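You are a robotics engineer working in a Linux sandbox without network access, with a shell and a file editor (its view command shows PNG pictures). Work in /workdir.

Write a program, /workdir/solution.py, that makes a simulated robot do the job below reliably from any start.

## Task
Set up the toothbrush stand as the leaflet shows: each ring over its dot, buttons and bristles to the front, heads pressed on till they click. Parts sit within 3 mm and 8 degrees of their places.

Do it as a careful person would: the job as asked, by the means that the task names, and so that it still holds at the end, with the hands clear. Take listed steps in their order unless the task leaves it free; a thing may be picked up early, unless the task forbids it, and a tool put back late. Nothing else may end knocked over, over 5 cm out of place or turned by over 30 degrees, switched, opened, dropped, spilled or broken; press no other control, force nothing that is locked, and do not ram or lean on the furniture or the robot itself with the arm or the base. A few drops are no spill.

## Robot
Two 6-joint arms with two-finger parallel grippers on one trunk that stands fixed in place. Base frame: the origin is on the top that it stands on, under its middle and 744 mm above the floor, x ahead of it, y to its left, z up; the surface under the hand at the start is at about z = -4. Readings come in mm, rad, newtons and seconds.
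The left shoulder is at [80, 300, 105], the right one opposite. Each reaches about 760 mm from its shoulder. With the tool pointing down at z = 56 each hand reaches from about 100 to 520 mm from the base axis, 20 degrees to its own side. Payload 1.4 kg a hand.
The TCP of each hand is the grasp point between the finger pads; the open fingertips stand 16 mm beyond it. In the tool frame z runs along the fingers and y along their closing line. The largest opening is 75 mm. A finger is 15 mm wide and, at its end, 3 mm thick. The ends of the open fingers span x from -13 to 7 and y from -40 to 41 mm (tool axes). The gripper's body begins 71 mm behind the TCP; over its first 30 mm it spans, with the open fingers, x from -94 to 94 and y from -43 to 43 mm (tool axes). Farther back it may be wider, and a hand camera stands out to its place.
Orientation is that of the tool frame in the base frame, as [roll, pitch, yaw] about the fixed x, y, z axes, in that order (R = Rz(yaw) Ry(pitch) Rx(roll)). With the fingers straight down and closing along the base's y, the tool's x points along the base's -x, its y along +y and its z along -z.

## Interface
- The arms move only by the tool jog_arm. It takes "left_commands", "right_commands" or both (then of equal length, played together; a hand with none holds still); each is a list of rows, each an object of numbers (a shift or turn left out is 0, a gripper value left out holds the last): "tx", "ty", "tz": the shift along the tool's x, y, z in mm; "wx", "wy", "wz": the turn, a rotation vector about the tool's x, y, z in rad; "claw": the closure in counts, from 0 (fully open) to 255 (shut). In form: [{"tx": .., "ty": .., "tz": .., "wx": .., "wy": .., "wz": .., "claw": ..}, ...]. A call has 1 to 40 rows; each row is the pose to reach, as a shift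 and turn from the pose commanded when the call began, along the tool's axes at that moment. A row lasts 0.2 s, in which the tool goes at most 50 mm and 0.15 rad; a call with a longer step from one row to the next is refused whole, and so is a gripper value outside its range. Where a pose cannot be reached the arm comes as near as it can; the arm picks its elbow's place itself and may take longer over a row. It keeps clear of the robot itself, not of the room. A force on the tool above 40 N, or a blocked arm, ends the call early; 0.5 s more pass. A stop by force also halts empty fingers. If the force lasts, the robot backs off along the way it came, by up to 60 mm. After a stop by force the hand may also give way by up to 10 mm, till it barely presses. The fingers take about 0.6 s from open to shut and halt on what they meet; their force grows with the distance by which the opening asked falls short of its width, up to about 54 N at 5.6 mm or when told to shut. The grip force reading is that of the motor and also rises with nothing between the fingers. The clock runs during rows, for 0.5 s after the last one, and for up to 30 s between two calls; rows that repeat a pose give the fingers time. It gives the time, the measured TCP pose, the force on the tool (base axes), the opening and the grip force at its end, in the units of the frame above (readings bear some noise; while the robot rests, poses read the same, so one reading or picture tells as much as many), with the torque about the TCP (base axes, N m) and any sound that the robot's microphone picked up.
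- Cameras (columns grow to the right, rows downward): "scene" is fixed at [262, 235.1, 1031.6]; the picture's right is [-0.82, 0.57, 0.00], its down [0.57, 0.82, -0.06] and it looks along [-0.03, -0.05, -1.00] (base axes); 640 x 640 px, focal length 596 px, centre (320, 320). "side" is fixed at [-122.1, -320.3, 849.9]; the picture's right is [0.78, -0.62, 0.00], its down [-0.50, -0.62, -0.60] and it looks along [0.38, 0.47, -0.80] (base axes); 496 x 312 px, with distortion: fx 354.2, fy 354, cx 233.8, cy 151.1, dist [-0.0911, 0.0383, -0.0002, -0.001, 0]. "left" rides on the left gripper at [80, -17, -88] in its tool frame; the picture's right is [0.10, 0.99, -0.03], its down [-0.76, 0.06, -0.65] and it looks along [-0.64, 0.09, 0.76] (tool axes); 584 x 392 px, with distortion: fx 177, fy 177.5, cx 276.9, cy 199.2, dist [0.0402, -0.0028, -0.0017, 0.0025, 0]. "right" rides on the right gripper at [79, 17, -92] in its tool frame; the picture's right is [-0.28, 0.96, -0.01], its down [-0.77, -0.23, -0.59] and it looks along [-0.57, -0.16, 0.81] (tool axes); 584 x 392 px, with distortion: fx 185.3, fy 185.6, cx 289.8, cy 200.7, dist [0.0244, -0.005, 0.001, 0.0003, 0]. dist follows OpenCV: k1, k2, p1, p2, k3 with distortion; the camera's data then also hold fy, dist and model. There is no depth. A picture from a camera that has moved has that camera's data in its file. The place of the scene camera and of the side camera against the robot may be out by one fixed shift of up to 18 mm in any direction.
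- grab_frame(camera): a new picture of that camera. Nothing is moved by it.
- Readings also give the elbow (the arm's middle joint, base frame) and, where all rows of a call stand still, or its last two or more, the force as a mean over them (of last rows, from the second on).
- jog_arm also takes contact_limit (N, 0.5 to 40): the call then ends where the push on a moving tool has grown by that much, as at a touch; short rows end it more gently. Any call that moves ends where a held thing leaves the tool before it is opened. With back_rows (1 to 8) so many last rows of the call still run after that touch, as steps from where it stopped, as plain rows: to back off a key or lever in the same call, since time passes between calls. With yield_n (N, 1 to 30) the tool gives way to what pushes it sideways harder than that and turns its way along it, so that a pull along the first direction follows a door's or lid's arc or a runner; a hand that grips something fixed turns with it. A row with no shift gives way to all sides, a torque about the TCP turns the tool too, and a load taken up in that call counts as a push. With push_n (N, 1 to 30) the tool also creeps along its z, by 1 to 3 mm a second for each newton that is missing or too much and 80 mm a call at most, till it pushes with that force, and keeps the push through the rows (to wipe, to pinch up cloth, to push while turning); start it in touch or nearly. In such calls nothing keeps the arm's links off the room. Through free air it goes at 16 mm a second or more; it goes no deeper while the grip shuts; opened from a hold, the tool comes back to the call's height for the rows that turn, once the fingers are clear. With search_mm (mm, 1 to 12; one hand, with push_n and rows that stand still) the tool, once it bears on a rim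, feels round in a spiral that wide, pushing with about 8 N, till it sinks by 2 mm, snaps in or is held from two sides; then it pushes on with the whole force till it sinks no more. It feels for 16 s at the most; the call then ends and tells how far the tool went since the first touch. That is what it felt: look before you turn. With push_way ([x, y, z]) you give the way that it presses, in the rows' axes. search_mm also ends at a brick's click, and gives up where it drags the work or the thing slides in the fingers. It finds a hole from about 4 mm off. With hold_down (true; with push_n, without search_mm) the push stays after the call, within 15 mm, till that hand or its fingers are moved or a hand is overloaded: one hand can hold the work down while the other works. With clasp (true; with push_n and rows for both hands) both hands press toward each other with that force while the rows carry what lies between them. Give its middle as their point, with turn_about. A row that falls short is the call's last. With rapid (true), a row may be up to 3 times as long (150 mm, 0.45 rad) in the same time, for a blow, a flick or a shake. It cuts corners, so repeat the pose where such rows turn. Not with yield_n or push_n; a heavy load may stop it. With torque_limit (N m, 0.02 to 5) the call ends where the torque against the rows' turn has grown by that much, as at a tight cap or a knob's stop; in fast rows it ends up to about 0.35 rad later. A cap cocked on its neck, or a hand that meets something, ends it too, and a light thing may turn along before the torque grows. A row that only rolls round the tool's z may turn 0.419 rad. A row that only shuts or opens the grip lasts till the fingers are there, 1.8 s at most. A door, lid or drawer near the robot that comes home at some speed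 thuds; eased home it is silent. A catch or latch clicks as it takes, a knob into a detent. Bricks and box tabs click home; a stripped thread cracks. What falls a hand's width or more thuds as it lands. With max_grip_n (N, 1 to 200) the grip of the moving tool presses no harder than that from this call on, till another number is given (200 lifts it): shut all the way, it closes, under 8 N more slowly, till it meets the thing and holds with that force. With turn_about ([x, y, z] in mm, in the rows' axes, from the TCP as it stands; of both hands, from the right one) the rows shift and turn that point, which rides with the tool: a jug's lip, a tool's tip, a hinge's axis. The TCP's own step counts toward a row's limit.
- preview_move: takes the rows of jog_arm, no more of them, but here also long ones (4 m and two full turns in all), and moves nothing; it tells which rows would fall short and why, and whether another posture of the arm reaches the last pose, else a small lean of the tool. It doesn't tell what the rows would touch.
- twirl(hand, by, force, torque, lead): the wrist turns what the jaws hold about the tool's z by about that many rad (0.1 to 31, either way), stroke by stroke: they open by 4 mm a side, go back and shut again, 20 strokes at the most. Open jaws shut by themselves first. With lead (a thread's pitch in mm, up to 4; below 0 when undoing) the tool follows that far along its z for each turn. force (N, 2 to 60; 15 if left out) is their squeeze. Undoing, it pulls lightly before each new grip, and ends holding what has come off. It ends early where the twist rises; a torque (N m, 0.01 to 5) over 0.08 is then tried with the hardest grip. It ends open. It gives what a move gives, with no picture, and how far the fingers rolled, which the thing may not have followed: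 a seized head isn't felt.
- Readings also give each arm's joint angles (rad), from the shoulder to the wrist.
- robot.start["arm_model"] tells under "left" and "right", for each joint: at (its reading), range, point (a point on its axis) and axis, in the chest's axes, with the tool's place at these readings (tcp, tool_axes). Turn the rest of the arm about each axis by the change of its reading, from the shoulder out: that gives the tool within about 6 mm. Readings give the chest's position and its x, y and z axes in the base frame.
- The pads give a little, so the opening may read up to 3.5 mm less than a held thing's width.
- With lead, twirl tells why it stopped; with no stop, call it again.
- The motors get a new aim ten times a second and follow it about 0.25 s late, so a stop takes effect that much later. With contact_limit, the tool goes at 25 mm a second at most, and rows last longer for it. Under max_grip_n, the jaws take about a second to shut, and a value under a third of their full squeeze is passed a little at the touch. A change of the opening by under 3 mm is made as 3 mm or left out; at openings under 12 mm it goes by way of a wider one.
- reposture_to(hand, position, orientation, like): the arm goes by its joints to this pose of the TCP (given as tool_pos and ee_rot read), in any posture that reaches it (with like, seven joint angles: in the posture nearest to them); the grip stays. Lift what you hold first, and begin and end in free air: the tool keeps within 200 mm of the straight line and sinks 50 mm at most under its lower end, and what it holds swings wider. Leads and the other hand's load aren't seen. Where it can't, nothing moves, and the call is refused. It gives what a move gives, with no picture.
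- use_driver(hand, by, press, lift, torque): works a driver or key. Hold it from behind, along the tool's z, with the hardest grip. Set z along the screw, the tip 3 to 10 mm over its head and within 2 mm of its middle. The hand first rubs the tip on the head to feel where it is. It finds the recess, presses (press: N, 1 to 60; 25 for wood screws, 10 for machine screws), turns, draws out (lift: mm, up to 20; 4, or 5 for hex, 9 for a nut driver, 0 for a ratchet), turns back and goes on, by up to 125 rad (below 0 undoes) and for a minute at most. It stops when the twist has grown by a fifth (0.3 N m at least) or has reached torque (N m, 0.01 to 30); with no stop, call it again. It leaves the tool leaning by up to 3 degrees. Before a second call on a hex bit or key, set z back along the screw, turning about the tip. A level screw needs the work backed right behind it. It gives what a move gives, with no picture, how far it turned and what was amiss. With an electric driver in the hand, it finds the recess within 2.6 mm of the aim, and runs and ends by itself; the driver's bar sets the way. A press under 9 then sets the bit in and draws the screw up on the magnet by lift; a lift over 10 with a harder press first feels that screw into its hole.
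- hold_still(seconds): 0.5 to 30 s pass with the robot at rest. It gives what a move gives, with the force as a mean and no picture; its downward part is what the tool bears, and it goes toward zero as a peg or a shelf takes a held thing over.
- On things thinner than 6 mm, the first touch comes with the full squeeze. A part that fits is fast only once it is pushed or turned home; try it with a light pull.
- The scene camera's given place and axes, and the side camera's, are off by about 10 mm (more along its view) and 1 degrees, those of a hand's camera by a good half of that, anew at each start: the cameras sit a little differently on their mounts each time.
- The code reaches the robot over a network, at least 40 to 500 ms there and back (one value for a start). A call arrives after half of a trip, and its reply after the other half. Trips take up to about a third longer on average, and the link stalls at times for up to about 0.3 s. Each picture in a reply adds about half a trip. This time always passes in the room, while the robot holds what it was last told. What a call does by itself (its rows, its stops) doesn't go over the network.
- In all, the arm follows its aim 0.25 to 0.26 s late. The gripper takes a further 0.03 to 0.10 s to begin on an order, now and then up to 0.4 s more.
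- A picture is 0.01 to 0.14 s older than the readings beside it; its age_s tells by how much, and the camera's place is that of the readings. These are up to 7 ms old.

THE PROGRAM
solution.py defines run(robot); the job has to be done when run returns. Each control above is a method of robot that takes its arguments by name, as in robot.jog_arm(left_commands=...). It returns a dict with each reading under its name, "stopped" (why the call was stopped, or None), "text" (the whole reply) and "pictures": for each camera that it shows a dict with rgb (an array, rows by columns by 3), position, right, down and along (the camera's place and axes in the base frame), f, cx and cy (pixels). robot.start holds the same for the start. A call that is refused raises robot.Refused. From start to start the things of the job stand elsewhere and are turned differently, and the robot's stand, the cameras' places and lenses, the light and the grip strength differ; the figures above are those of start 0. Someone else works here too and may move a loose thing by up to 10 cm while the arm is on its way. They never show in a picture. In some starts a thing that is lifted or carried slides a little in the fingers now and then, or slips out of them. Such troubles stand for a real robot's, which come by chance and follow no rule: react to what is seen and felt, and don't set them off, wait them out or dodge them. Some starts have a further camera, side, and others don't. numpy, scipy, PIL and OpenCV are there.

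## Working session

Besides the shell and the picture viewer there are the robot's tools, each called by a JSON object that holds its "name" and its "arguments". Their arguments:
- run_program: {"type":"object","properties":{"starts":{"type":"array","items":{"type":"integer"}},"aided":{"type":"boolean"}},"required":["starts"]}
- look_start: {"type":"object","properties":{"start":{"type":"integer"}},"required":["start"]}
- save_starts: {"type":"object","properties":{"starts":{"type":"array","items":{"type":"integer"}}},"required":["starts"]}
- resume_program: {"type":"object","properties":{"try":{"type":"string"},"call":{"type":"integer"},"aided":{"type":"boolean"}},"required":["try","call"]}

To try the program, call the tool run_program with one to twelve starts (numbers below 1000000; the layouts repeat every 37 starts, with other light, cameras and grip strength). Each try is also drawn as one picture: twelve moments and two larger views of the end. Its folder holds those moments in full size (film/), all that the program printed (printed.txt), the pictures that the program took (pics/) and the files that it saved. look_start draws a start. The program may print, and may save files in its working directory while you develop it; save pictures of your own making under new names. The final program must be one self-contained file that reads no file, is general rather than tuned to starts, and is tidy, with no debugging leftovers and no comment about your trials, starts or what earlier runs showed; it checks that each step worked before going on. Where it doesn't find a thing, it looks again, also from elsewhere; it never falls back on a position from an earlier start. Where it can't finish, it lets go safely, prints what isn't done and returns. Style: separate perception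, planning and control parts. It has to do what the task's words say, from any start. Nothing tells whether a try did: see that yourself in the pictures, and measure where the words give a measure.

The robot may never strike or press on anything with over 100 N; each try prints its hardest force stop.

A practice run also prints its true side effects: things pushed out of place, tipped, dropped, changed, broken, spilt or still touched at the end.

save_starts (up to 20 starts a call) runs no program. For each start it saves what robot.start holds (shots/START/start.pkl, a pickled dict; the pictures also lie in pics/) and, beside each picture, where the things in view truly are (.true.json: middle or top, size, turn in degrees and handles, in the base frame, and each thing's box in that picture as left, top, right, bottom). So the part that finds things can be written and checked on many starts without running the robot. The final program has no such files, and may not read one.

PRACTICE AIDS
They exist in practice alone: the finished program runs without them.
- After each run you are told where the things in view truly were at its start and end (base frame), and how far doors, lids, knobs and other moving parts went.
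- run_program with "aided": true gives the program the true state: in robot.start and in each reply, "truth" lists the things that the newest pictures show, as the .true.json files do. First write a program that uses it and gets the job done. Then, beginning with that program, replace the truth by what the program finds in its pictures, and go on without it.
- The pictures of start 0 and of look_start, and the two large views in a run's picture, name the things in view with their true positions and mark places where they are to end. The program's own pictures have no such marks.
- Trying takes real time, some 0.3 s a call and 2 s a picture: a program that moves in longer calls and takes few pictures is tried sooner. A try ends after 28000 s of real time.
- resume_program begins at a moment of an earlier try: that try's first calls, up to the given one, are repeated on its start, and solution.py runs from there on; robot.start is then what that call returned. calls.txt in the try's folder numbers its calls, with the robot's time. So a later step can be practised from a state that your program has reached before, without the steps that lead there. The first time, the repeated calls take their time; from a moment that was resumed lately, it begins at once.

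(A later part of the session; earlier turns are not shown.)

```bash
cd /workdir && cat src/60_scout.py src/70_job.py
```

```text
# ======================================================================================
# Control: looking around
# ======================================================================================

class Scout:
    """Moves the cameras about and keeps the scene up to date."""

    LOWEST = 90.0

    def __init__(self, rig):
        self.rig = rig
        self.scene = None
        self.overview = []
        self.suspects, self.cleared, self.lost = [], [], []

    def tour(self, hand, postures):
        arm = self.rig.arm = self.rig.arms[hand]
        views = []
        for joints in postures:
            arm.follow([joints], stride=45)
            views.append(self.rig.look())
            self.rig.mask(views[-1], 12)
        arm.follow([READY], stride=45)
        return views

    def calibrate(self):
        rig = self.rig
        landmarks = calibrate_arms(self.overview, {hand: arm.calibration for hand, arm in rig.arms.items()})
        for arm in rig.arms.values():
            arm.shape = ArmShape(arm.kinematics, arm.calibration.mount)
        for view in self.overview:
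            view.doubt = 0.25
            rig.mask(view, 2)
        return landmarks

    def find_site(self):
        palette = Palette(self.overview, {hand: arm.shape for hand, arm in self.rig.arms.items()})
        for view in self.overview:
            palette.balance(view)
        site = find_stand(self.overview, palette)
        if site is None:
            raise Trouble("the stand is not in sight")
        find_board(self.overview, palette, site)
        self.scene = Scene(site, palette)
        self.rig.terrain = Terrain(self.scene)

    def survey(self):
        """Looks at the whole work place from high up, calibrates the arms on it and finds the things."""
        rig = self.rig
        for hand in HANDS:
            self.overview += self.tour(hand, TOUR * MIRRORS[hand])
        self.calibrate()
        self.find_site()
        for hand, arm in rig.arms.items():
            postures = SIDE_TOUR * MIRRORS[hand]
            useful = self.scene.site.inside_board(arm.calibration.tool_at(postures)[:, :3, 3]) > -150
            self.overview += self.tour(hand, postures[useful & (rig.reach(arm).clearance(postures) > 16)])
        landmarks = self.calibrate()
        self.find_site()
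        scene = self.scene
        doubtful = scene.discover(self.overview)
        motion = scene.levelling(self.overview)
        for thing in self.overview + scene.parts + doubtful:
            thing.pose = motion @ thing.pose
        for arm in rig.arms.values():
            arm.calibration.levelling = motion
        scene.refit(self.overview)
        scene.parts += filter(scene.is_new, doubtful)
        scene.map_clutter(self.overview, apply(motion, landmarks))
        rig.terrain = Terrain(scene)
        debug("survey", self.overview, scene, *scene.parts)
        rig.choose_berths()

    def glance(self):
        view = self.rig.look()
        self.scene.palette.balance(view)
        self.rig.track_held()
        return view

    def look_at(self, target, size, wanted, earlier, distance=110.0):
        """A picture of a ball around a target, from near a wanted direction but not from those of earlier ones."""
        def liking(offsets):
            directions = unit(offsets)
            repeats = sum(np.maximum(directions @ unit(view.eye - target) - 0.6, 0) for view in earlier)
            return 1.5 * abs(np.log(norm(offsets) / distance)) + 2 * (1 - directions @ wanted) + 4 * repeats

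        rig, choices = self.rig, []
        for hand, arm in rig.arms.items():
            cost, joints = rig.reach(arm).viewpoint(arm.lens(), arm.true_joints, target, size, liking, self.LOWEST)
            choices.append((cost + 0.5 * (arm is not rig.arm), hand, joints))
        cost, hand, joints = min(choices, key=lambda choice: choice[0])
        if joints is None:
            raise Trouble("no camera can get a clear view")
        rig.use(hand)
        rig.travel(joints)
        return self.glance()

    def look_around(self, target, size, wanted, count, earlier=(), distance=110.0):
        views = []
        for _ in range(count):
            views.append(self.look_at(target, size, wanted, [*earlier, *views], distance))
        return views

    def close_ups(self, part, earlier=()):
        """Two pictures of a part from different sides, chosen to show which way it faces."""
        target, size, wanted = part.middle, part.shape.middle[2] + 8, UP
        if part.kind is HANDLE:
            target, size, wanted = apply(part.pose, 95 * UP), 55, unit(part.pose[:3, 0] * [1, 1, 0] + 0.6 * UP)
        elif part.kind is HEAD:
            target, size = apply(part.pose, 50 * UP), 32
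        return self.look_around(target, size, wanted, 2, earlier)

    def examine(self, part, fit):
        """Fits a part to close-ups, with more of them in doubt. A part that they do not show counts as lost."""
        views = []
        for needed in (self.scene.SURE - 0.05, self.scene.LIKELY):
            views += self.close_ups(part, views)
            debug("examine", views, self.scene, part)
            fresh = fit(views)
            debug("   found", fresh)
            if fresh.score > needed:
                return fresh
        self.lose(part)
        raise Trouble(f"the {part} is not where it should be")

    def study(self, part):
        """Looks closely at a loose part."""
        def fit(views):
            found = self.scene.settle_on_floor(part, views)
            return follow_bristles(found, views) if part.kind is HEAD else found

        fresh = self.examine(part, fit)
        shift = part.middle - fresh.middle
        part.pose, part.score = shifted(fresh.pose, 0.3 * shift * (norm(shift) < 3)), fresh.score

    def inspect(self, part, seat):
        """Looks closely at a part that was put in a seat; returns how high it sits, and how far it is turned."""
        fresh = self.examine(part, lambda views: self.scene.fit_at_seat(part, seat, views))
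        error = invert(seat) @ fresh.pose
        part.pose = fresh.pose
        return error[2, 3], heading(error[:3, 0]) * part.kind.keyed

    def lose(self, part):
        self.scene.forget(part)
        self.lost.append(part)

    def watch(self):
        """Checks, from where the hand is, that no loose part has been moved."""
        view = self.glance()
        debug("watch", [view], self.scene)
        self.suspects = [part for part in self.scene.out_of_place(view) if part not in self.cleared + self.scene.on_stand()]
        if self.suspects:
            raise Trouble(f"the {self.suspects[0]} seems to have been moved")

    def catch_up(self):
        """Looks after the parts that seem to have moved, and for those that were lost."""
        while self.suspects:
            self.cleared.append(self.suspects.pop())
            with contextlib.suppress(Trouble):
                self.study(self.cleared[-1])
        while self.lost:
            part = self.lost.pop()
            self.search((part.kind, part.colour), part.middle, 250)

    def search(self, sort, near, radius):
        """Looks ever farther around a point, until no part of some sort is missing."""
        scene, site, views = self.scene, self.scene.site, []
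        offsets = level_grid((-960, -960), (961, 961), 160, 0).reshape(-1, 3)
        spots = near + np.array(sorted(offsets[norm(offsets) < radius], key=norm))
        spots[:, 2] = site.floor(spots) + 10
        spots = spots[site.in_work_area(spots) & (spots[:, 0] > -60) & (spots[:, 0] < 620)]
        for spot in [*spots[:1], *spots]:
            if sort not in scene.missing():
                return
            with contextlib.suppress(Trouble):
                views = views[-6:] + self.look_around(spot, 70, UP, 2, views[-2:], 190)
                debug("search", views, scene, str(sort[1]), spot.round())
                for guess in filter(scene.is_new, scene.discover(views)):
                    scene.parts.append(guess)
                    with contextlib.suppress(Trouble):
                        self.study(guess)
                    self.lost = [part for part in self.lost if part is not guess]
                debug("   last", scene.parts[-1])

    def locate_stand(self):
        """Finds out whether the stand has moved."""
        scene, site = self.scene, self.scene.site
        views = self.look_around(site.spot(40 * UP)[:3, 3], 100, UP, 4, distance=260)
        debug("stand", views, scene)
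        fit = scene.fit_stand(views, site.pose[:3, 3], doubt=5)
        found = find_stand(views, scene.palette) if fit.support < 0.5 else None
        if found:
            scene.move_stand(found.pose)
            fit = scene.fit_stand(views, site.pose[:3, 3], doubt=5)
        debug("   stand", fit.support, (fit.pose @ site.pose - site.pose)[:3, 3])
        if fit.support >= 0.5:
            scene.move_stand(fit.pose @ site.pose)
        self.rig.terrain = Terrain(scene)
        self.cleared.append(site)


# ======================================================================================
# Control: the job
# ======================================================================================

class Job:
    """Brings the parts to their places, step by step."""

    ROUNDS, TRIES_A_ROUND = 3, 4

    def __init__(self, rig, scout):
        self.rig, self.scout, self.scene = rig, scout, scout.scene
        self.porter = Porter(rig, scout)
        self.places = leaflet_places(self.scene.site, self.scene.parts)
        self.shunned = []

    def plan(self, part, place, accepts=None):
        reaches = {hand: self.rig.reach(arm, part) for hand, arm in self.rig.arms.items()}
        return plan_transfer(part, self.scene.site.spot(place.spot), reaches, accepts, self.shunned)

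    def loose_parts(self, place):
        seated = [other.occupant(self.scene) for other in self.places]
        return [part for part in self.scene.parts if place.takes(part) and part not in seated]

    def choose(self, place):
        """The loose part that is the easiest to bring to a place."""
        if not self.loose_parts(place):
            self.scout.search((place.kind, place.colour), self.scene.site.pose[:3, 3], 800)
        if not self.loose_parts(place):
            place.tries += self.TRIES_A_ROUND
            raise Trouble("the part is not in sight")
        return min(self.loose_parts(place), key=lambda part: getattr(self.plan(part, place), "cost", np.inf))

    def verify(self, place, part):
        """Whether a part is down in its place and, if it can still be turned, faces the front."""
        seat = self.scene.site.spot(place.spot)
        rise, turn = self.scout.inspect(part, seat)
        debug("verify", str(place), rise, np.degrees(turn))
        if rise > 4:
            return False
        part.pose = seat @ make_pose(rot_z(turn))
        return part.kind is not HANDLE or abs(turn) < np.radians(4 if place.tries < 6 else 6.5)

    def advance(self, place):
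        """Checks what is in a place, or brings a part one move nearer to being right there."""
        part = place.occupant(self.scene)
        if part is None:
            part = self.choose(place)
            self.scout.study(part)
        elif self.verify(place, part):
            place.done, self.scout.cleared = True, []
            return
        transfer = self.plan(part, place, lambda hand, postures: self.rig.use(hand).accepts(postures))
        if transfer is None:
            place.tries += 1
            raise Trouble("the part cannot be gripped where it is")
        debug("plan", str(place), transfer.hand, transfer.cost, transfer.to_seat)
        self.porter.take(part, transfer)
        if transfer.to_seat:
            self.porter.seat(transfer.goal)
        else:
            self.porter.set_down(transfer.goal)

    def recover(self, place):
        """Frees the hand after a step went wrong, and finds out what has changed."""
        self.rig.track_held()
        part, porter = self.rig.held, self.porter
        if part is None:
            porter.draw_back()
        elif not porter.is_holding():
            if part is not place.occupant(self.scene):
                self.scout.lose(part)
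            porter.let_go()
        elif norm(part.pose[:3, 3] - self.scene.site.spot(place.spot)[:3, 3]) < HANDLINGS[part.kind].plunge - 4:
            porter.let_go()
        else:
            porter.put_back()
            self.scout.locate_stand()
        self.scout.catch_up()

    def attempt(self, place):
        """Tries to advance a place, and to recover where that goes wrong."""
        place.tries += 1
        for step in (self.advance, self.recover, self.recover, self.recover):
            try:
                return step(place)
            except Trouble as trouble:
                print(f"{place}: {trouble}")
                self.shunned.append(self.rig.arm.tool)
        if self.rig.held:
            self.porter.abandon()

    def work(self):
        for kind, rounds in itertools.product(STEPS, range(1, self.ROUNDS + 1)):
            for place in self.places:
                while (place.kind is kind and not place.done and place.tries < rounds * self.TRIES_A_ROUND
                       and all(other.done for other in place.below)):
                    self.attempt(place)

    def review(self):
        """Looks at the whole stand once more; the topmost parts that do not show count as not done."""
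        views = self.scout.look_around(self.scene.site.spot(130 * UP)[:3, 3], 110, UP, 3, distance=240)
        debug("review", views, self.scene)
        amiss = [part for view in views for part in self.scene.out_of_place(view)]
        for place in self.places:
            if place.kind in (COVER, CUP) and place.occupant(self.scene) in amiss:
                debug("amiss", str(place))
                place.done = False

    def finish(self):
        """Does the job, and returns the places that are not done."""
        self.work()
        with contextlib.suppress(Trouble):
            self.review()
        self.work()
        return [place for place in self.places if not place.done]


def run(robot):
    rig = Rig(robot)
    scout = Scout(rig)
    try:
        rig.unfold()
        scout.survey()
    except Trouble as trouble:
        print(f"Nothing is done: {trouble}.")
        return
    left_over = Job(rig, scout).finish()
    with contextlib.suppress(Trouble):
        rig.park()
    print("Not done: " + ", ".join(map(str, left_over)) + "." if left_over else "The toothbrush stand is set up.")
```

```bash
cd /workdir && cat src/24_find.py src/26_scene.py
```

```text
# ======================================================================================
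# Perception: finding the stand and the parts
# ======================================================================================

@dataclass(eq=False)
class Part:
    """A part as it was last seen."""
    kind: Kind
    colour: str
    shape: Shape
    pose: np.ndarray
    score: float = 0.0

    def __str__(self):
        return f"{self.colour} {self.kind.name}"

    @property
    def middle(self):
        return apply(self.pose, self.shape.middle)

    @property
    def lying(self):
        return abs(self.pose[2, 2]) < 0.7

    def hides(self, eye, points):
        rays, offset = unit(points - eye), self.middle - eye
        if (norm(np.cross(rays, offset)) > self.shape.middle[2] + self.kind.radius).all():
            return np.zeros(len(points), bool)
        return self.shape.hides(unapply(self.pose, eye), unapply(self.pose, points), 1.0)

    def overlaps(self, other):
        mine, theirs = (apply(part.pose, part.shape.discs[:, :3]) for part in (self, other))
        return (norm(mine[:, None] - theirs) < 0.6 * (self.shape.discs[:, 6:7] + other.shape.discs[:, 6])).any()


class Group:
    """Several things that are fitted as one, in the base frame."""

    def __init__(self, site, parts):
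        self.things, self.parts = [site] + parts, parts

    def outline(self, eye):
        rows = []
        for thing in self.things:
            points, outward = thing.shape.outline(unapply(thing.pose, eye))
            row = np.hstack([apply(thing.pose, points), outward @ thing.pose[:3, :3].T])
            for part in self.parts:
                row = row if part is thing else row[~part.hides(eye, row[:, :3])]
            rows.append(row)
        return np.hsplit(np.vstack(rows), 2)


class Site:
    """The stand and the board under it. The stand's x points to its front, its y to the robot's right."""

    BOARD_THICKNESS, BOARD_BORDER = 9.0, 8.0

    def __init__(self, pose, scale, dot_colours):
        self.pose, self.scale, self.dot_colours = pose, scale, dot_colours
        self.shape = stand_shape(scale)
        self.board_pose, self.board_edges = pose, (np.inf, np.inf, np.inf)

    def spot(self, point):
        return self.pose @ make_pose(position=self.scale * np.array(point))

    def inside_board(self, points):
        """How far points lie inside the board's front, left and right edge."""
        front, right, _ = np.moveaxis(unapply(self.board_pose, points), -1, 0)
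        return np.min([edge - out for edge, out in zip(self.board_edges, (front, -right, right))], 0)

    def floor(self, points):
        """The height of what a thing would rest on at some points: the table, the board or the stand's plate."""
        rise = np.select([self.under_stand(points), self.inside_board(points) < 0], [PLATE_TOP, -self.BOARD_THICKNESS])
        return self.board_pose[2, 3] + self.scale * rise

    def under_stand(self, points):
        return (abs(unapply(self.pose, points)[..., :2]) < self.scale * np.add(PLATE_CORNER, PLATE[0][0] - 3)).all(-1)

    def looks_like(self, colour, points):
        """Which points lie where the stand itself has a colour."""
        if colour in self.dot_colours:
            return norm((points - self.spot(DOTS[self.dot_colours.index(colour)])[:3, 3])[..., :2]) < DOT_RADIUS
        return self.under_stand(points) & (colour == "white")

    def far_off(self, points):
        """Which points lie so far from the board that walls may stand there."""
        return (self.inside_board(points) < -240) | (unapply(self.board_pose, points)[..., 0] < -380)

    def next_door(self, points):
        """Which points lie left of the board, where the table goes on to the next work place."""
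        front, right, _ = np.moveaxis(unapply(self.board_pose, points), -1, 0)
        return (right < -self.board_edges[1] - 45) & (front > -190)

    def in_work_area(self, points):
        before_board = unapply(self.board_pose, points)[..., 0] > self.board_edges[0] + 25
        return ~self.far_off(points) & (before_board | ~self.next_door(points))


def best_views(views, point, count):
    seeing = [view for view in views if open_to_view(view, point + circle(8, 0, around(4)), ()).sum() > 2]
    return sorted(seeing, key=lambda view: norm(view.eye - point) / view.focal[0])[:count]


def find_stand(views, palette):
    """Looks for a long white plate with three dots of different colours."""
    step = 3.0
    grid = level_grid((40, -650), (600, 650), step, PLATE_TOP)
    tints, counts = common_tints(views, grid)
    plates = ndimage.binary_fill_holes((palette.likeness("white", tints) > 0.5) & (counts > 1))
    plates = cv2.morphologyEx(plates.astype(np.uint8), cv2.MORPH_OPEN,
                              cv2.getStructuringElement(cv2.MORPH_ELLIPSE, (17, 17)))
    labels, count = ndimage.label(plates)
    for label in range(1, count + 1):
        centre, sides, angle = cv2.minAreaRect(grid[labels == label, :2].astype(np.float32))
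        scale = max(sides) / (2 * (PLATE_CORNER[1] + PLATE[0][0]))
        if not (0.8 < scale < 1.25 and 2.3 < max(sides) / min(sides) < 4):
            continue
        near = best_views(views, np.r_[centre, PLATE_TOP], 14)
        front = np.radians(angle) + np.pi / 2 * (sides[0] > sides[1])
        fits = [fit_outline(stand_shape(scale), make_pose(rot_z(front + flip), np.r_[centre, height]), near,
                            np.diag([8, 8, 8, 0, 0, 0.05]), reach=7, growth=0.05)
                for flip in (0, np.pi) for height in (-6, 2, 10)]
        fit = max(fits, key=lambda fit: fit.support)
        dots = apply(fit.pose, scale * fit.growth * (DOTS[:, None] + circle(4, 0, around(8))))
        colours = np.median(common_tints(near, dots)[0], 1)
        likeness = np.array([palette.likeness(name, colours) for name in palette.DOT_COLOURS])
        if likeness.max(1).min() > 0.5:
            names = [palette.DOT_COLOURS[k] for k in likeness.argmax(0)]
            palette.colours.update(zip(names, colours))
            return Site(fit.pose, scale * fit.growth, names)
    return None


def find_board(views, palette, site):
    """Finds the light border of the board around the stand, and the colours of board and table."""
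    distances, edges, insides, outsides = np.arange(0, 300, 1.5), [], [], []
    for direction, start, widths in (((1, 0, 0), 58, (-250, 250)), ((0, -1, 0), 200, (-200, 40)),
                                     ((0, 1, 0), 200, (-40, 200))):
        lines = ((start + distances)[:, None, None] * np.array(direction)
                 + np.linspace(*widths, 60)[:, None] * np.cross(UP, direction))
        profile = np.median(common_tints(views, apply(site.pose, site.scale * lines))[0], 1)
        rise = (profile[4:] - profile[:-4]) @ [0, -1, 10]
        border = np.argmax(rise > min(0.25, 0.6 * rise.max())) + 3
        edges.append(site.scale * (start + distances[border] + site.BOARD_BORDER))
        insides.append(profile[max(border - 40, 0):border - 2])
        outsides.append(profile[border + 12:border + 28])
    site.board_edges = tuple(edges)
    palette.colours.update(board=np.median(np.vstack(insides), 0), table=np.median(np.vstack(outsides), 0))


def resting_pose(part, rotation, spot):
    """The pose in which a part, so turned, has its middle over a spot of the floor."""
    lowest = (part.shape.creases[:, 0] @ rotation[2]).min()
    return make_pose(rotation, spot - np.r_[(rotation @ part.shape.middle)[:2], lowest])


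def lying_turn(kind, direction, roll=0.0):
    return rot_z(direction) @ rot_y(np.pi / 2 - kind.taper) @ rot_z(roll)


def colour_contrast(part, views, palette, others=(), shifts=np.zeros((1, 3)), band=0.0):
    """How much more of a part's colour lies just inside its outline than outside, for some shifts of it."""
    total, weight = np.zeros(len(shifts)), 1e-6
    for view in views:
        points, outward = part.shape.outline(unapply(part.pose, view.eye), marks=False)
        every = slice(None, None, len(points) // 40 + 1)
        points, outward = apply(part.pose, points[every]), outward[every] @ part.pose[:3, :3].T
        seen, pixel = open_to_view(view, points, others), view.pixel_size(part.middle)
        if seen.sum() > 5:
            step = outward[seen] * max(band, 1.6 * pixel, 1.4)
            pixels = view.project(np.vstack([points[seen] - step, points[seen] + step]) + shifts[:, None])
            contrast = palette.contrast(part.colour, *np.hsplit(view.sample(view.tints, pixels), 2))
            one_sided = norm(contrast @ (outward[seen] - outward[seen].mean(0))) / seen.sum()
            worth = seen.mean() * min(1.0, 1.2 / pixel) ** 2
            total, weight = total + worth * (contrast.mean(1) - 0.7 * one_sided), weight + worth
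    return total / max(weight, 0.3)


def align_by_colour(part, spot, lying, views, palette, others):
    """The best resting pose of a part near a spot."""
    def trial(direction, centre, along, across):
        rotation = lying_turn(part.kind, direction) if lying else part.pose[:3, :3]
        shifts = level_grid((-2, -2), (3, 3), 1, 0).reshape(-1, 3) * [along, across, 0] @ rot_z(direction).T
        moved = replace(part, pose=resting_pose(part, rotation, centre))
        scores = colour_contrast(moved, views, palette, others, shifts, band=0.8 * across)
        return scores.max(), direction, centre + shifts[scores.argmax()], rotation

    across = 0.3 * part.kind.radius
    along, turn = max(across, 0.25 * part.shape.middle[2] * lying), np.pi / 8
    trials = [trial(direction, spot, along, across) for direction in around(16 if lying else 1)]
    for _ in range(3):
        _, direction, centre, _ = max(trials, key=lambda row: row[0])
        along, across, turn = 0.55 * along, 0.55 * across, 0.5 * turn
        trials = [trial(direction + side * turn, centre, along, across) for side in ((-1, 0, 1) if lying else (0,))]
    score, _, centre, rotation = max(trials, key=lambda row: row[0])
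    return replace(part, pose=resting_pose(part, rotation, centre), score=score)


def turned_on_axis(part, angle):
    return replace(part, pose=part.pose @ make_pose(rot_z(angle)))


def face_forward(part, views, others):
    """A handle or head turned about its axis to where its dark panel or its blue bristles show."""
    angles, scale = around(72), part.shape.scale
    if part.kind is HANDLE:
        marked = circle(HANDLE.radius, np.linspace(55, 90, 5)[:, None], angles)
        plain = circle(HANDLE.radius - 1, np.linspace(106, 114, 5)[:, None], angles)
    else:
        marked = circle(np.linspace(5, 8.5, 5)[:, None], BRUSH_HEIGHT, angles)
        plain = circle(np.linspace(-2.5, -0.5, 5)[:, None], BRUSH_HEIGHT, angles)
    points = apply(part.pose, scale * np.vstack([marked, plain]))
    total, weight = np.zeros(72), np.full(72, 0.1)
    for view in views:
        step = np.subtract(*view.sample(view.tints, view.project(points)).reshape(2, 5, 72, 3).mean(1))
        worth = open_to_view(view, points[2], others) * open_to_view(view, points[7], others) / view.pixel_size(points[2, 0]) ** 2
        if part.kind is HANDLE:
            facing = (unit(view.eye - points[2]) * (circle(1, 0, angles) @ part.pose[:3, :3].T)).sum(1)
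            worth, sign = worth * np.maximum(facing - 0.12, 0), np.clip(step @ [-2, 2, -10] - 0.6, -0.4, 0.4)
        else:
            sign = step @ [-1, 1, 0]
        total, weight = total + worth * sign, weight + worth
    return turned_on_axis(part, angles[ndimage.gaussian_filter1d(total / weight, 5, mode="wrap").argmax()])


def follow_bristles(part, views):
    """A head turned a little, so that its brush runs along the stripes between the tufts."""
    turns = np.linspace(-0.35, 0.35, 71)
    strength = np.zeros(len(turns))
    for view in views:
        sight = unit(unapply(part.pose, view.eye) - part.shape.scale * BRUSH_HEIGHT * UP)
        stripes = circle(5.0, np.linspace(3.6, 7.8, 6)[:, None], np.arctan2(sight[1], -sight[2]) + np.linspace(-1, 1, 25))
        stripes = part.shape.scale * (stripes @ rot_y(np.pi / 2).T + BRUSH_HEIGHT * UP).reshape(-1, 3)
        middle = stripes.mean(0)
        points = apply(part.pose, middle + (stripes - middle) @ rot_z(-turns))
        grey = view.sample(view.levels, view.project(points))[..., 0].reshape(len(turns), 6, 25)
        strength += (np.diff(grey.mean(1)) ** 2).mean(1) * (1 - sight[0] ** 2)
    part = turned_on_axis(part, turns[ndimage.gaussian_filter1d(strength, 5).argmax()])
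    part.dbg = strength.max()
    return part


def resting_freedom(part, shift=3.0):
    """The likely errors of a part that rests on the floor."""
    freedom = np.diag([shift, shift, 0.7, 0, 0, 0.3 * (part.lying or part.kind.keyed)])
    if part.lying:
        freedom[3:, 3] = 0.3 * part.kind.keyed * part.pose[:3, 2]
        freedom[3:, 4] = 0.02 * np.cross(UP, part.pose[:3, 2])
    return freedom


def sharpen(part, views, palette, others, freedom, reach=3.0):
    """A part fitted to the edges in some pictures, and scored by its edges and its colour."""
    fit = fit_outline(part.shape, part.pose, views, freedom, others, reach)
    part = replace(part, pose=fit.pose)
    part.score = np.sqrt(max(colour_contrast(part, views, palette, others)[0], 0) * max(fit.support - 0.25, 0) / 0.75)
    part.dbg = (colour_contrast(part, views, palette, others)[0], fit.support)
    return part


def find_parts(wanted, views, palette, site, known=()):
    """Looks all over the work area for loose parts of some kinds and colours; the likeliest come first."""
    step = 3.0
    ground = level_grid((-110, site.pose[1, 3] - 600), (640, site.pose[1, 3] + 600), step, 0)
    ground[..., 2] = site.floor(ground)
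    overhead = functools.cache(lambda height: common_tints(views, ground + height * UP))
    found = []
    for (kind, colour), lying in itertools.product(dict.fromkeys(wanted), (False, True)):
        model = Part(kind, colour, part_shape(kind, site.scale), site.pose)
        height = 1.3 * kind.radius if lying else kind.plainest
        tints, counts = overhead(min((8, 24, 64, 110), key=lambda level: abs(level - height)))
        patch, around_it = (cv2.GaussianBlur(tints, (0, 0), share * kind.radius / step) for share in (0.4, 2.0))
        blobs = palette.contrast(colour, patch, around_it) * (counts > 0)
        for part in known:
            blobs *= norm(ground[..., :2] - part.middle[:2]) > part.kind.radius
        blobs = cv2.GaussianBlur(blobs.astype(np.float32), (0, 0), 0.5 * kind.radius / step)
        blobs -= cv2.GaussianBlur(blobs, (0, 0), 2.0 * kind.radius / step)
        peaks = (blobs == ndimage.maximum_filter(blobs, int(2 * kind.radius / step) | 1)) & (blobs > 0.1)
        peaks &= site.in_work_area(ground) & ~site.looks_like(colour, ground)
        guesses = []
        for spot in ground[peaks][np.argsort(-blobs[peaks])][:10 if lying else 40]:
            near = best_views(views, spot + 0.6 * height * UP, 8)
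            guesses.append((align_by_colour(model, spot, lying, near, palette, known), near))
        for guess, near in sorted(guesses, key=lambda row: -row[0].score)[:8]:
            if guess.score > 0.15:
                if kind.keyed:
                    guess = face_forward(sharpen(guess, near, palette, known, resting_freedom(guess)), views, known)
                found.append(sharpen(guess, near, palette, known, resting_freedom(guess)))
    return sorted(found, key=lambda part: -part.score)


# ======================================================================================
# Perception: what is known of the work place
# ======================================================================================

class Scene:
    """The site, the parts found so far, and whatever else stands around."""

    SURE, LIKELY, FAINT = 0.5, 0.3, 0.2

    def __init__(self, site, palette):
        self.site, self.palette = site, palette
        self.kit = ([(CUP, "mint")] * 2 + [(HANDLE, "white")] * 3 + [(HEAD, "white")] * 3 + [(COVER, "blue")] * 3
                    + [(RING, colour) for colour in site.dot_colours])
        self.parts, self.refuted, self.clutter = [], [], []

    def others(self, part):
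        return [other for other in self.parts if other is not part]

    def missing(self):
        wanted = list(self.kit)
        for part in self.parts:
            wanted.remove((part.kind, part.colour))
        return wanted

    def on_stand(self, without=None):
        return [part for part in self.others(without) if self.site.under_stand(part.middle)]

    def forget(self, part):
        self.parts.remove(part)
        self.refuted.append(part)

    def is_new(self, guess):
        """Whether a guess is of a missing sort, leaves room for the known parts, and has not twice proved wrong."""
        errors = sum(old.kind is guess.kind and norm(old.middle - guess.middle) < 10 for old in self.refuted)
        return ((guess.kind, guess.colour) in self.missing() and errors < 2
                and not self.site.looks_like(guess.colour, guess.middle)
                and not any(guess.overlaps(part) for part in self.parts))

    def discover(self, views):
        """Adds the missing parts that the pictures show for sure, and returns the doubtful guesses."""
        guesses = find_parts(self.missing(), views, self.palette, self.site, self.parts)
        doubtful, count = [], len(self.parts)
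        for guess in filter(self.is_new, guesses):
            guess = self.settle_on_floor(guess, best_views(views, guess.middle, 8))
            (self.parts if guess.score > self.SURE else doubtful).append(guess)
        if self.missing() and len(self.parts) > count:
            return self.discover(views)
        return [guess for guess in doubtful if guess.score > self.LIKELY]

    def settle_on_floor(self, part, views):
        """The best of the ways in which a part can rest where it was seen: either end up, or lying either way."""
        others = [other for other in self.others(part) if not other.overlaps(part)]
        spot = np.r_[part.middle[:2], self.site.floor(part.middle)]
        direction = heading(part.pose[:3, 2])
        turns = ([lying_turn(part.kind, direction + flip) for flip in (0, np.pi)] if part.lying
                 else [np.eye(3), rot_x(np.pi)][:1 + (part.kind in (COVER, CUP))])
        choices = []
        for turn in turns:
            choice = replace(part, pose=resting_pose(part, turn, spot))
            if part.kind.keyed:
                choice = face_forward(sharpen(choice, views, self.palette, others, resting_freedom(choice)), views, others)
            choices.append(sharpen(choice, views, self.palette, others, resting_freedom(choice)))
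        return max(choices, key=lambda choice: choice.score - 0.1 * (choice.pose[2, 2] < -0.7))

    def levelling(self, views):
        """The small turn of all that was seen which makes the floor level and the handles plumb."""
        centre = self.site.pose[:3, 3]
        rows = [[0, 1 / 0.005, 0, 0], [0, 0, 1 / 0.003, 0]]
        for part in self.parts:
            sway = 0.03 * (part.kind is HANDLE and not part.lying)
            pose = fit_outline(part.shape, part.pose, best_views(views, part.middle, 12),
                               np.diag([3, 3, 3, sway, sway, 0.1]), self.others(part), 2.5).pose
            rise = apply(pose, part.shape.creases[:, 0])[:, 2].min() - self.site.floor(part.middle)
            rows.append(np.r_[1, (part.middle - centre)[:2], rise] / 0.7)
            if sway:
                rows += list(np.c_[np.eye(3)[1:], -pose[:2, 2]] / 0.004)
        rows, weights = np.array(rows), np.ones((len(rows), 1))
        for _ in range(5):
            plane = np.linalg.lstsq(weights * rows[:, :3], weights * rows[:, 3:])[0]
            weights = (1 + (rows[:, :3] @ plane - rows[:, 3:]) ** 2 / 4) ** -0.5
        return turned_about(centre, [-plane[2, 0], plane[1, 0], 0])

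    def refit(self, views):
        site = self.site
        site.pose = site.board_pose = fit_outline(site.shape, site.pose, best_views(views, site.pose[:3, 3], 14),
                                                  np.diag([2, 2, 2, 0, 0, 0.02]), reach=2).pose
        self.parts = [self.settle_on_floor(part, best_views(views, part.middle, 8)) for part in self.parts]

    def out_of_place(self, view):
        """The parts that a picture should show plainly, but does not."""
        gone = []
        for part in self.parts:
            points = apply(part.pose, part.shape.outline(unapply(part.pose, view.eye), marks=False)[0])
            if (view.pixel_size(part.middle) < 1.8 and len(points) > 5
                    and open_to_view(view, points, self.others(part)).mean() > 0.6
                    and sharpen(part, [view], self.palette, self.others(part), 2 * np.eye(6, 3)).score < self.FAINT):
                gone.append(part)
        return gone

    def fit_at_seat(self, part, seat, views):
        """The best fit of a part that is in its seat, or stuck at some height over it."""
        others, freedom = self.others(part), np.diag([1, 1, 1.5, 0.005, 0.005, 0.2 * part.kind.keyed])
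        home = replace(part, pose=make_pose(rot_z(heading(part.pose[:3, 0])), seat[:3, 3]))
        if part.kind is HANDLE:
            home = face_forward(home, views, others)
        fits = [sharpen(replace(home, pose=shifted(home.pose, rise * UP)), views, self.palette, others, freedom)
                for rise in (0, 9, 18)]
        best = max(fits, key=lambda fit: fit.score + 0.07 * (fit is fits[0]))
        return follow_bristles(best, views) if part.kind is HEAD else best

    def fit_stand(self, views, pivot, held=None, doubt=1.3):
        """Fits the stand with all that is on it; the pose of the fit is its motion."""
        return fit_outline(Group(self.site, self.on_stand(held)), np.eye(4), views,
                           np.diag([doubt, doubt, 1.3, 0.003, 0.003, doubt / 400]), [held] * bool(held), 2 + doubt, pivot)

    def move_stand(self, pose):
        """Takes the stand, with all that is on it, to a new place on the board."""
        level = make_pose(rot_z(heading(pose[:3, 0])), np.r_[pose[:2, 3], self.site.pose[2, 3]])
        motion = level @ invert(self.site.pose)
        for thing in self.on_stand() + [self.site]:
            thing.pose = motion @ thing.pose

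    def map_clutter(self, views, landmarks):
        """Notes, as outlines with heights, the leaflet, the board's holders and pegs, and other things nearby."""
        site, level = self.site, self.site.pose[2, 3]
        local = unapply(site.pose, landmarks)
        loose = np.array([norm(landmarks[:, :2] - part.middle[:2]) < 45 for part in self.parts]).any(0)
        raised = (local[:, 2] > 15) & ~loose
        behind = raised & (site.inside_board(landmarks) > 0) & (local[:, 0] < -190)
        self.clutter = [(point + circle(35, 0, around(8)), point[2] + 15)
                        for point in landmarks[raised & ~site.in_work_area(landmarks) & ~behind]]
        self.clutter += [(part.middle + circle(20, 0, around(12)), level + 13) for part in self.parts
                         if part.kind is HANDLE and not part.lying]
        corner = np.array([site.board_edges[0], site.board_edges[2], 0])
        pegs = corner + site.scale * (PEGS_FROM_BOARD_CORNER[:, None] + circle(*PEG_SIZE, around(8)))
        self.clutter += [(peg, peg[0, 2]) for peg in apply(site.board_pose, pegs)]
        slope, foot = stats.siegelslopes(local[behind, 0], local[behind, 2])
        sheet = local[behind & (abs(local[:, 0] - foot - slope * local[:, 2]) < 5)]
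        left, right = sheet[:, 1].min() - 35, sheet[:, 1].max() + 35
        for height in np.arange(0, sheet[:, 2].max() + 30, 6):
            strip = itertools.product((foot + slope * height, foot + slope * height - 150), (left, right), (0,))
            self.clutter.append((apply(site.pose, list(strip)), level + height + 6))
        ground = level_grid((-110, site.pose[1, 3] - 660), (640, site.pose[1, 3] + 660), 6, level + 15)
        tints, counts = common_tints(views, ground)
        cloth = ndimage.binary_opening((self.palette.likeness("blue", tints) > 0.5) & (counts > 0), iterations=4)
        depths = 6 * ndimage.distance_transform_edt(cloth)
        self.clutter += [(point + circle(5, 0, around(4)), level + min(15 + depth, 60))
                         for point, depth in zip(ground[cloth], depths[cloth])]
```

```bash
cd /workdir && cat src/65_porter.py src/50_arm.py
```

```text
# ======================================================================================
# Control: moving parts
# ======================================================================================

class Porter:
    """Takes parts, carries them and sets them down."""

    NUDGES = ((0, 0), (-2.5, 0), (2.5, 0), (0, 2.3), (0, -2.3), (-4.5, 0), (4.5, 0))
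    JAM = np.array([6.0, 6.0, 4.5])

    def __init__(self, rig, scout):
        self.rig, self.scout, self.scene = rig, scout, scout.scene
        self.hold = self.origin = self.lift = None

    def is_holding(self):
        return -8 < self.rig.arm.opening - self.hold.width < 3.5

    def take(self, part, transfer):
        """Grips a part and lifts it clear."""
        rig, arm = self.rig, self.rig.use(transfer.hand)
        self.hold, tool, tips = transfer.hold, part.pose @ transfer.grip, (0, 0, 12)
        if arm.opening > self.hold.opening + 3:
            arm.set_opening(self.hold.opening)
        rig.travel(standoff(rig.reach(arm, opening=self.hold.opening), tool))
        arm.set_opening(self.hold.opening)
        self.scout.watch()
        arm.settle(shifted(tool, 5 * UP), tips, tries=6)
        miss = arm.settle(tool, tips, 1.2, tries=2)
        debug("at grip", [self.scout.glance()], self.scene, part, miss, arm.force)
        if miss > 5:
            raise Trouble(f"the fingers do not get to the {part}")
        arm.set_opening(-1, max_grip_n=HANDLINGS[part.kind].squeeze)
        debug("gripped", arm.opening, self.hold.width, arm.force)
        if not self.is_holding():
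            self.scout.lose(part)
            self.let_go()
            raise Trouble(f"the fingers missed the {part}")
        rig.held, rig.grip = part, self.hold.squared(invert(part.pose) @ arm.tool)
        self.origin, self.lift = part.pose, lift_for(part, self.scene.site)
        arm.glide(shifted(arm.tool, self.lift * UP))
        debug("lifted", part)

    def hover(self, goal, height):
        """Carries the held part to above a goal."""
        rig = self.rig
        rig.travel(rig.arm.calibration.joints_for(shifted(goal @ rig.grip, height * UP)))
        if not self.is_holding():
            raise Trouble(f"the {rig.held} has slipped")

    def lower(self, goal, plunge, entry=np.zeros(3)):
        """Lowers the held part step by step. Where it is held up, the hand eases off and that height is returned."""
        arm, foot = self.rig.arm, invert(self.rig.grip)[:3, 3]
        heights = np.r_[plunge + 8, plunge + 2.5, np.linspace(plunge - 2, -0.5, int(plunge / 9.5) + 2)[plunge < 3:]]
        for step, height in enumerate(heights):
            aim = shifted(goal @ self.rig.grip, height * UP + entry * (height > plunge / 2))
            arm.glide(aim, 6, foot)
            if step == 1:
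                arm.settle(aim, foot, tries=5)
            miss = apply(arm.tool, foot) - apply(aim, foot)
            debug("   lower", height, miss, arm.force)
            if norm(np.maximum(miss, [-99, -99, 0]) * [step > 0, step > 0, 1] / self.JAM) > 1:
                arm.glide(shifted(aim, miss[2] * UP), 6, foot)
                return height + miss[2]
        return 0.0

    def set_down(self, pose, lift=HOVER):
        self.hover(pose, lift)
        self.lower(pose, lift - HOVER)
        self.let_go()

    def sight(self, goal):
        """A seat as the hand's camera sees it from above, and the direction of that view."""
        view, part = self.scout.glance(), self.rig.held
        view.doubt, foot = 0.05, part.pose[:3, 3]
        debug("hover", [view], self.scene, part, self.rig.arm.opening)
        fit = self.scene.fit_stand([view], foot, part)
        if fit.support < 0.4 and self.scene.site not in self.scout.cleared:
            raise Trouble("the stand seems to have been moved")
        shift, ray = (apply(fit.pose, foot) - foot) * (fit.support >= 0.4), unit(foot - view.eye)
        debug("   target", fit.support, fit.seen, shift, shift @ ray)
        return shifted(goal, shift - 0.5 * (shift @ ray) * ray), heading(ray)

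    def seat(self, goal):
        """Puts the held part in its seat; a head is pressed until it clicks.

        Where that fails, the part is lifted and tried again a little aside.
        """
        arm, part = self.rig.arm, self.rig.held
        handling, loose = HANDLINGS[part.kind], SNAP_TRAVEL * (part.kind is HEAD)
        self.hover(goal, handling.plunge + HOVER)
        goal, direction = self.sight(goal)
        for count, nudge in enumerate(self.NUDGES):
            aim = shifted(goal, rot_z(direction) @ np.r_[nudge, loose])
            if self.lower(aim, handling.plunge - loose, handling.entry * self.scene.site.pose[:3, 0]) <= handling.catch:
                debug("down", [self.scout.glance()], self.scene, part)
                if part.kind is not HEAD or arm.press_down(aim @ self.rig.grip, min(36 + 2 * count, 45)):
                    return self.let_go()
            debug("jam", [self.scout.glance()], self.scene, part)
            arm.glide(shifted(aim @ self.rig.grip, (handling.plunge - loose + HOVER) * UP))
        raise Trouble(f"the {part} does not go down")

    def let_go(self):
        """Opens the fingers and draws the hand back."""
        rig, arm = self.rig, self.rig.arm
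        rig.track_held()
        rig.held = None
        arm.set_opening(self.hold.opening)
        self.draw_back()

    def draw_back(self):
        arm, reach = self.rig.arm, self.rig.reach(self.rig.arm)
        if reach.clearance(arm.true_joints[None])[0] < 16:
            arm.glide(arm.calibration.tool_at(standoff(reach, arm.tool)))

    def put_back(self):
        """Returns the held part to where it was taken."""
        self.set_down(self.origin, self.lift)

    def abandon(self):
        """Lowers the held part where it is, as far as there is room, and lets go."""
        arm = self.rig.arm
        poses = shifted(arm.tool, -np.arange(0, 300, 3)[:, None] * UP)
        free = np.logical_and.accumulate(self.rig.reach(arm).clearance(arm.calibration.joints_for(poses[1:])) > 0)
        with contextlib.suppress(Trouble):
            arm.glide(poses[free.sum()])
        with contextlib.suppress(Trouble):
            self.let_go()


# ======================================================================================
# Control: the arms
# ======================================================================================

class Arm:
    """Moves one soft arm. Tool poses that go in and out are true ones, not those of the motors."""

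    ROWS_PER_CALL = 40
    STIFFNESS = np.array([100.0, 100.0, 100.0, 10.0, 10.0, 10.0])
    USUAL_DRAG = 1e-3 * np.array([[6, 9, 12, 11, 10, 8], [-6, -10, -13, -14, -10, -8]])

    def __init__(self, robot, hand):
        self.robot, self.hand = robot, hand
        self.kinematics = Kinematics(robot.start, hand)
        self.reading = robot.start
        self.command, self.anchored = self.joints, False
        self.first_picture = robot.start["pictures"].get(hand) or self.picture()
        self.calibration = ArmCalibration(self.kinematics, invert(self.read_pose) @ View(hand, self.first_picture).pose)
        self.shape = ArmShape(self.kinematics, self.calibration.mount)
        self.drag = self.USUAL_DRAG

    @property
    def read_pose(self):
        rotation = Rotation.from_euler("xyz", self.reading[self.hand + "_ee_rot"]).as_matrix()
        return make_pose(rotation, self.reading[self.hand + "_tool_pos"])

    @property
    def joints(self):
        return self.kinematics.solve(self.read_pose)

    @property
    def true_joints(self):
        return self.calibration.true_joints(Posture(self.joints, self.command - self.joints))

    @property
    def tool(self):
        return self.calibration.tool_at(self.true_joints)

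    @property
    def opening(self):
        return self.reading[self.hand + "_gripper_width"]

    @property
    def force(self):
        return np.array(self.reading[self.hand + "_wrist_force"])

    def picture(self):
        return self.robot.grab_frame(camera=self.hand)["pictures"][self.hand]

    def clouds(self, joints=None):
        """The arm as convex clouds of points, in its present posture or another."""
        joints = self.true_joints if joints is None else joints
        pieces = self.shape.whole(joints, self.calibration.tool_at(joints), self.opening)
        return [apply(pose, hull.rim) for hull, pose in pieces]

    def lens(self):
        """What the camera can see past the fingers, in the tool's frame."""
        view = View(self.hand, self.first_picture)
        view.pose = self.calibration.mount
        view.block([apply(pose, hull.rim) for hull, pose in self.shape.hand(np.eye(4), self.opening)], 3)
        return view

    def anchor(self, commands=()):
        """Makes the commanded pose known, by asking outright for one of some motor postures or the present one."""
        self.command, self.anchored = self.joints, False
        for command in [*commands, self.joints]:
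            pose = self.kinematics.pose(command)
            with contextlib.suppress(self.robot.Refused):
                self.reading = self.robot.reposture_to(
                    hand=self.hand, position=pose[:3, 3].tolist(), like=self.reading[self.hand + "_joint angles"],
                    orientation=Rotation.from_matrix(pose[:3, :3]).as_euler("xyz").tolist())
                self.command, self.anchored = command, True
                return

    def rows_for(self, commands, opening=None):
        steps = invert(self.kinematics.pose(self.command)) @ self.kinematics.pose(commands)
        claw = {} if opening is None else {"claw": float(np.clip((76 - opening) / 0.3, 0, 255))}
        return {self.hand + "_commands": [dict(zip(("tx", "ty", "tz", "wx", "wy", "wz"), row), **claw)
                                          for row in np.hstack([steps[:, :3, 3], rot_log(steps[:, :3, :3])]).tolist()]}

    def accepts(self, postures):
        """Whether the robot would let the arm into some postures, coming from above."""
        commands = self.calibration.motor_joints(np.array(postures))
        stops = [self.command, np.r_[self.command[0], READY[1:]], np.r_[commands[0, 0], READY[1:]], commands[0]]
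        way = np.vstack([np.linspace(first, last, 12)[1:] for first, last in itertools.pairwise(stops)])
        try:
            reply = self.robot.preview_move(**self.rows_for(np.vstack([way, commands])))
        except self.robot.Refused:
            return False
        short = re.search(r"fall short: row ([\d, ]+)", reply["text"])
        return not short or int(short[1].split(",")[-1]) <= len(way)

    def play(self, commands, opening=None, **options):
        """Sends motor postures, one a row."""
        for first in range(0, len(commands), self.ROWS_PER_CALL):
            way = np.array([self.command, *commands[first:first + self.ROWS_PER_CALL]])
            try:
                self.reading = self.robot.jog_arm(**self.rows_for(way[1:], opening), **options)
            except self.robot.Refused as refusal:
                raise Trouble(f"a move of the {self.hand} arm was refused: {refusal}") from None
            self.command = way[-1]
            reasons = [text for key, text in self.reading.items() if text and (key == "stopped" or "out of reach" in key)]
            if reasons:
                reached = norm((way - self.joints) * Reach.LEVERS).argmin()
                self.anchor(way[max(reached - 1, 0)::-1][:2])
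                raise Trouble(f"the {self.hand} arm was stopped: {reasons[0]}")

    def rows_between(self, first, last, stride):
        """Postures from one to another, so spaced that the tool goes one stride in each row."""
        poses = self.kinematics.pose(np.linspace(first, last, 9))
        steps = invert(poses[:-1]) @ poses[1:]
        length = 8 * np.maximum(norm(steps[:, :3, 3]), 330 * norm(rot_log(steps[:, :3, :3]))).max()
        return list(np.linspace(first, last, int(max(length, 250 * abs(last - first).max()) / stride) + 2)[1:])

    def command_for(self, target, motion):
        """The motor command that brings the true joints to a target against their friction."""
        share = np.clip(0.5 + motion / 0.003, 0, 1)
        pull = share * self.drag[0] + (1 - share) * self.drag[1]
        return 2 * target - self.calibration.true_joints(Posture(target, pull)) + pull

    def follow(self, waypoints, stride=35.0, pause=0):
        """Moves through true joint postures, and learns the joints' friction from where it ends."""
        here, command, rows = self.true_joints, self.command, []
        for target in waypoints:
            motion, here = target - here, target
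            rows += [command] * pause * bool(rows) + self.rows_between(command, self.command_for(target, motion), stride)
            command = rows[-1]
        self.play(rows + [command] * 3)
        surprise = np.clip(self.command - self.joints - self.drag, -0.012, 0.012) * [motion > 0.004, motion < -0.004]
        self.drag = self.USUAL_DRAG * np.clip((self.drag + 0.4 * surprise) / self.USUAL_DRAG, 0.25, 1.7)

    def settle(self, tool, point=(0, 0, 0), tolerance=0.8, tries=7):
        """Nudges the tool until a point that rides with it is where the tool pose asks; returns the miss."""
        for left in range(tries, -1, -1):
            miss = norm((apply(self.tool, point) - apply(tool, point)) * [1, 1, 0.7])
            turn = norm(rot_log(self.tool[:3, :3].T @ tool[:3, :3]))
            if not left or max(miss, 50 * turn) < tolerance or miss > 5 and left < tries - 1:
                return miss
            self.glide(tool)
            tolerance *= 1.15

    def glide(self, tool, stride=12.0, point=(0, 0, 0)):
        """Moves to a tool pose so that a point that rides with the tool goes straight."""
        rider = make_pose(position=point)
        here, there = self.tool @ rider, tool @ rider
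        length = max(norm(there[:3, 3] - here[:3, 3]), 150 * norm(rot_log(here[:3, :3].T @ there[:3, :3])))
        poses = blend(here, there, np.linspace(0, 1, int(length / 12) + 2)[1:]) @ invert(rider)
        waypoints = self.calibration.joints_for(poses)
        if self.calibration.slack(waypoints).min() < 0:
            raise Trouble(f"a straight move is out of the {self.hand} arm's reach")
        self.follow(waypoints, stride)

    def set_opening(self, opening, **options):
        try:
            self.play([self.command] * 3, opening, **options)
        except Trouble:
            self.anchor()
            self.play([self.command] * 3, opening, **options)

    def press_down(self, tool, most):
        """Bears down harder and harder over a tool pose until something clicks or gives way, then eases off.

        Returns whether the click came.
        """
        trim, push, clicked, easing = np.zeros(6), 3.0, False, False
        while push > -3:
            points, axes, flange = self.kinematics.frames(self.true_joints)
            torques = 1e-3 * max(push, 0) * np.cross(axes, flange[:3, 3] - points) @ UP
            bent = self.true_joints + 0.7 * self.calibration.sag * torques
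            height = self.calibration.tool_at(bent)[2, 3] - tool[2, 3]
            error = self.calibration.joints_for(shifted(tool, height * UP)) - bent
            if not np.isfinite(error).all():
                raise Trouble(f"the {self.hand} arm cannot press here")
            trim += 0.6 * error
            self.play([self.joints + error + trim - torques / self.STIFFNESS] * 2)
            clicked |= any(sound in str(self.reading.get("heard")) for sound in ("snap", "click"))
            easing |= clicked or push >= most or height < -1.5 * SNAP_TRAVEL
            debug("   press", push, self.force, self.calibration.tool_at(self.true_joints + 0.7 * self.calibration.sag * torques)[:3, 3] - tool[:3, 3], clicked)
            push += -4 if easing else 3
        return clicked


class Rig:
    """Both arms. One works at a time, while the other waits folded over its own foot."""

    NARROW, ARM_GAP = 14.0, 112.0

    def __init__(self, robot):
        self.arms = {hand: Arm(robot, hand) for hand in HANDS}
        self.arm = self.arms["left"]
        self.berths = {hand: READY for hand in HANDS}
        self.terrain = None
        self.held, self.grip = None, None

    def other(self, arm):
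        return self.arms[HANDS[arm.hand == "left"]]

    def unfold(self):
        """Lifts the hands from where they start, and folds the arms."""
        for arm in self.arms.values():
            position = arm.tool[:3, 3]
            outward = unit((position - arm.kinematics.base) * [1, 1, 0])
            tipped = turned_about(position, 0.55 * np.cross(outward, UP)) @ arm.tool
            arm.glide(shifted(tipped, (255 - position[2]) * UP), stride=20)
            arm.anchor()
            arm.set_opening(self.NARROW)
            arm.follow([np.r_[arm.true_joints[0], READY[1:]], READY], stride=45)

    def look(self):
        arm = self.arm
        view = View(arm.hand, arm.picture())
        joints = arm.kinematics.solve(view.pose @ invert(arm.calibration.stated_mount))
        view.posture, view.opening = Posture(joints, arm.command - joints), arm.opening
        view.pose = arm.calibration.tool_at(arm.calibration.true_joints(view.posture)) @ arm.calibration.mount
        self.mask(view, 2)
        return view

    def mask(self, view, margin):
        """Marks where the robot shows in a picture."""
        arm = self.arms[view.name]
        view.tool = view.pose @ invert(arm.calibration.mount)
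        own = arm.shape.hand(view.tool, view.opening) + arm.shape.limbs(arm.calibration.true_joints(view.posture))
        view.block([apply(pose, hull.rim) for hull, pose in own] + self.other(arm).clouds(), margin)

    def reach(self, arm, without=None, opening=None):
        """What an arm can do among the known things, with what it holds, while the other arm is in its berth."""
        parts = [part for part in self.terrain.scene.parts if part not in (without, self.held)]
        load = None
        if self.held not in (None, without) and arm is self.arm:
            load = unapply(self.grip, self.held.shape.rims().reshape(-1, 3))
        other, padding = self.other(arm), circle(self.ARM_GAP, self.ARM_GAP, around(8))[:, None]
        clouds = [np.vstack(cloud + padding) for cloud in other.clouds(self.berths[other.hand])]
        return Reach(arm.calibration, arm.shape, self.terrain.with_things(parts, clouds), opening or arm.opening, load)

    def track_held(self):
        if self.held:
            self.held.pose = self.arm.tool @ invert(self.grip)

    def travel(self, joints):
        arm = self.arm
        arm.follow(self.reach(arm).path(arm.true_joints, joints), 25 if self.held else 38, pause=1)
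        if not arm.anchored:
            arm.anchor()

    def choose_berths(self):
        """Turns each folded arm aside, as far as no wall is near."""
        for hand, arm in self.arms.items():
            postures = np.linspace(ASIDE, READY, 5) * MIRRORS[hand]
            self.berths[hand] = postures[np.minimum(self.reach(arm).clearance(postures), 22).argmax()]
            self.arm = arm
            self.park()

    def park(self):
        berth = self.berths[self.arm.hand]
        if abs(self.arm.true_joints - berth).max() > 0.05:
            self.travel(berth)

    def use(self, hand):
        if hand != self.arm.hand:
            self.park()
            self.arm = self.arms[hand]
        return self.arm
```

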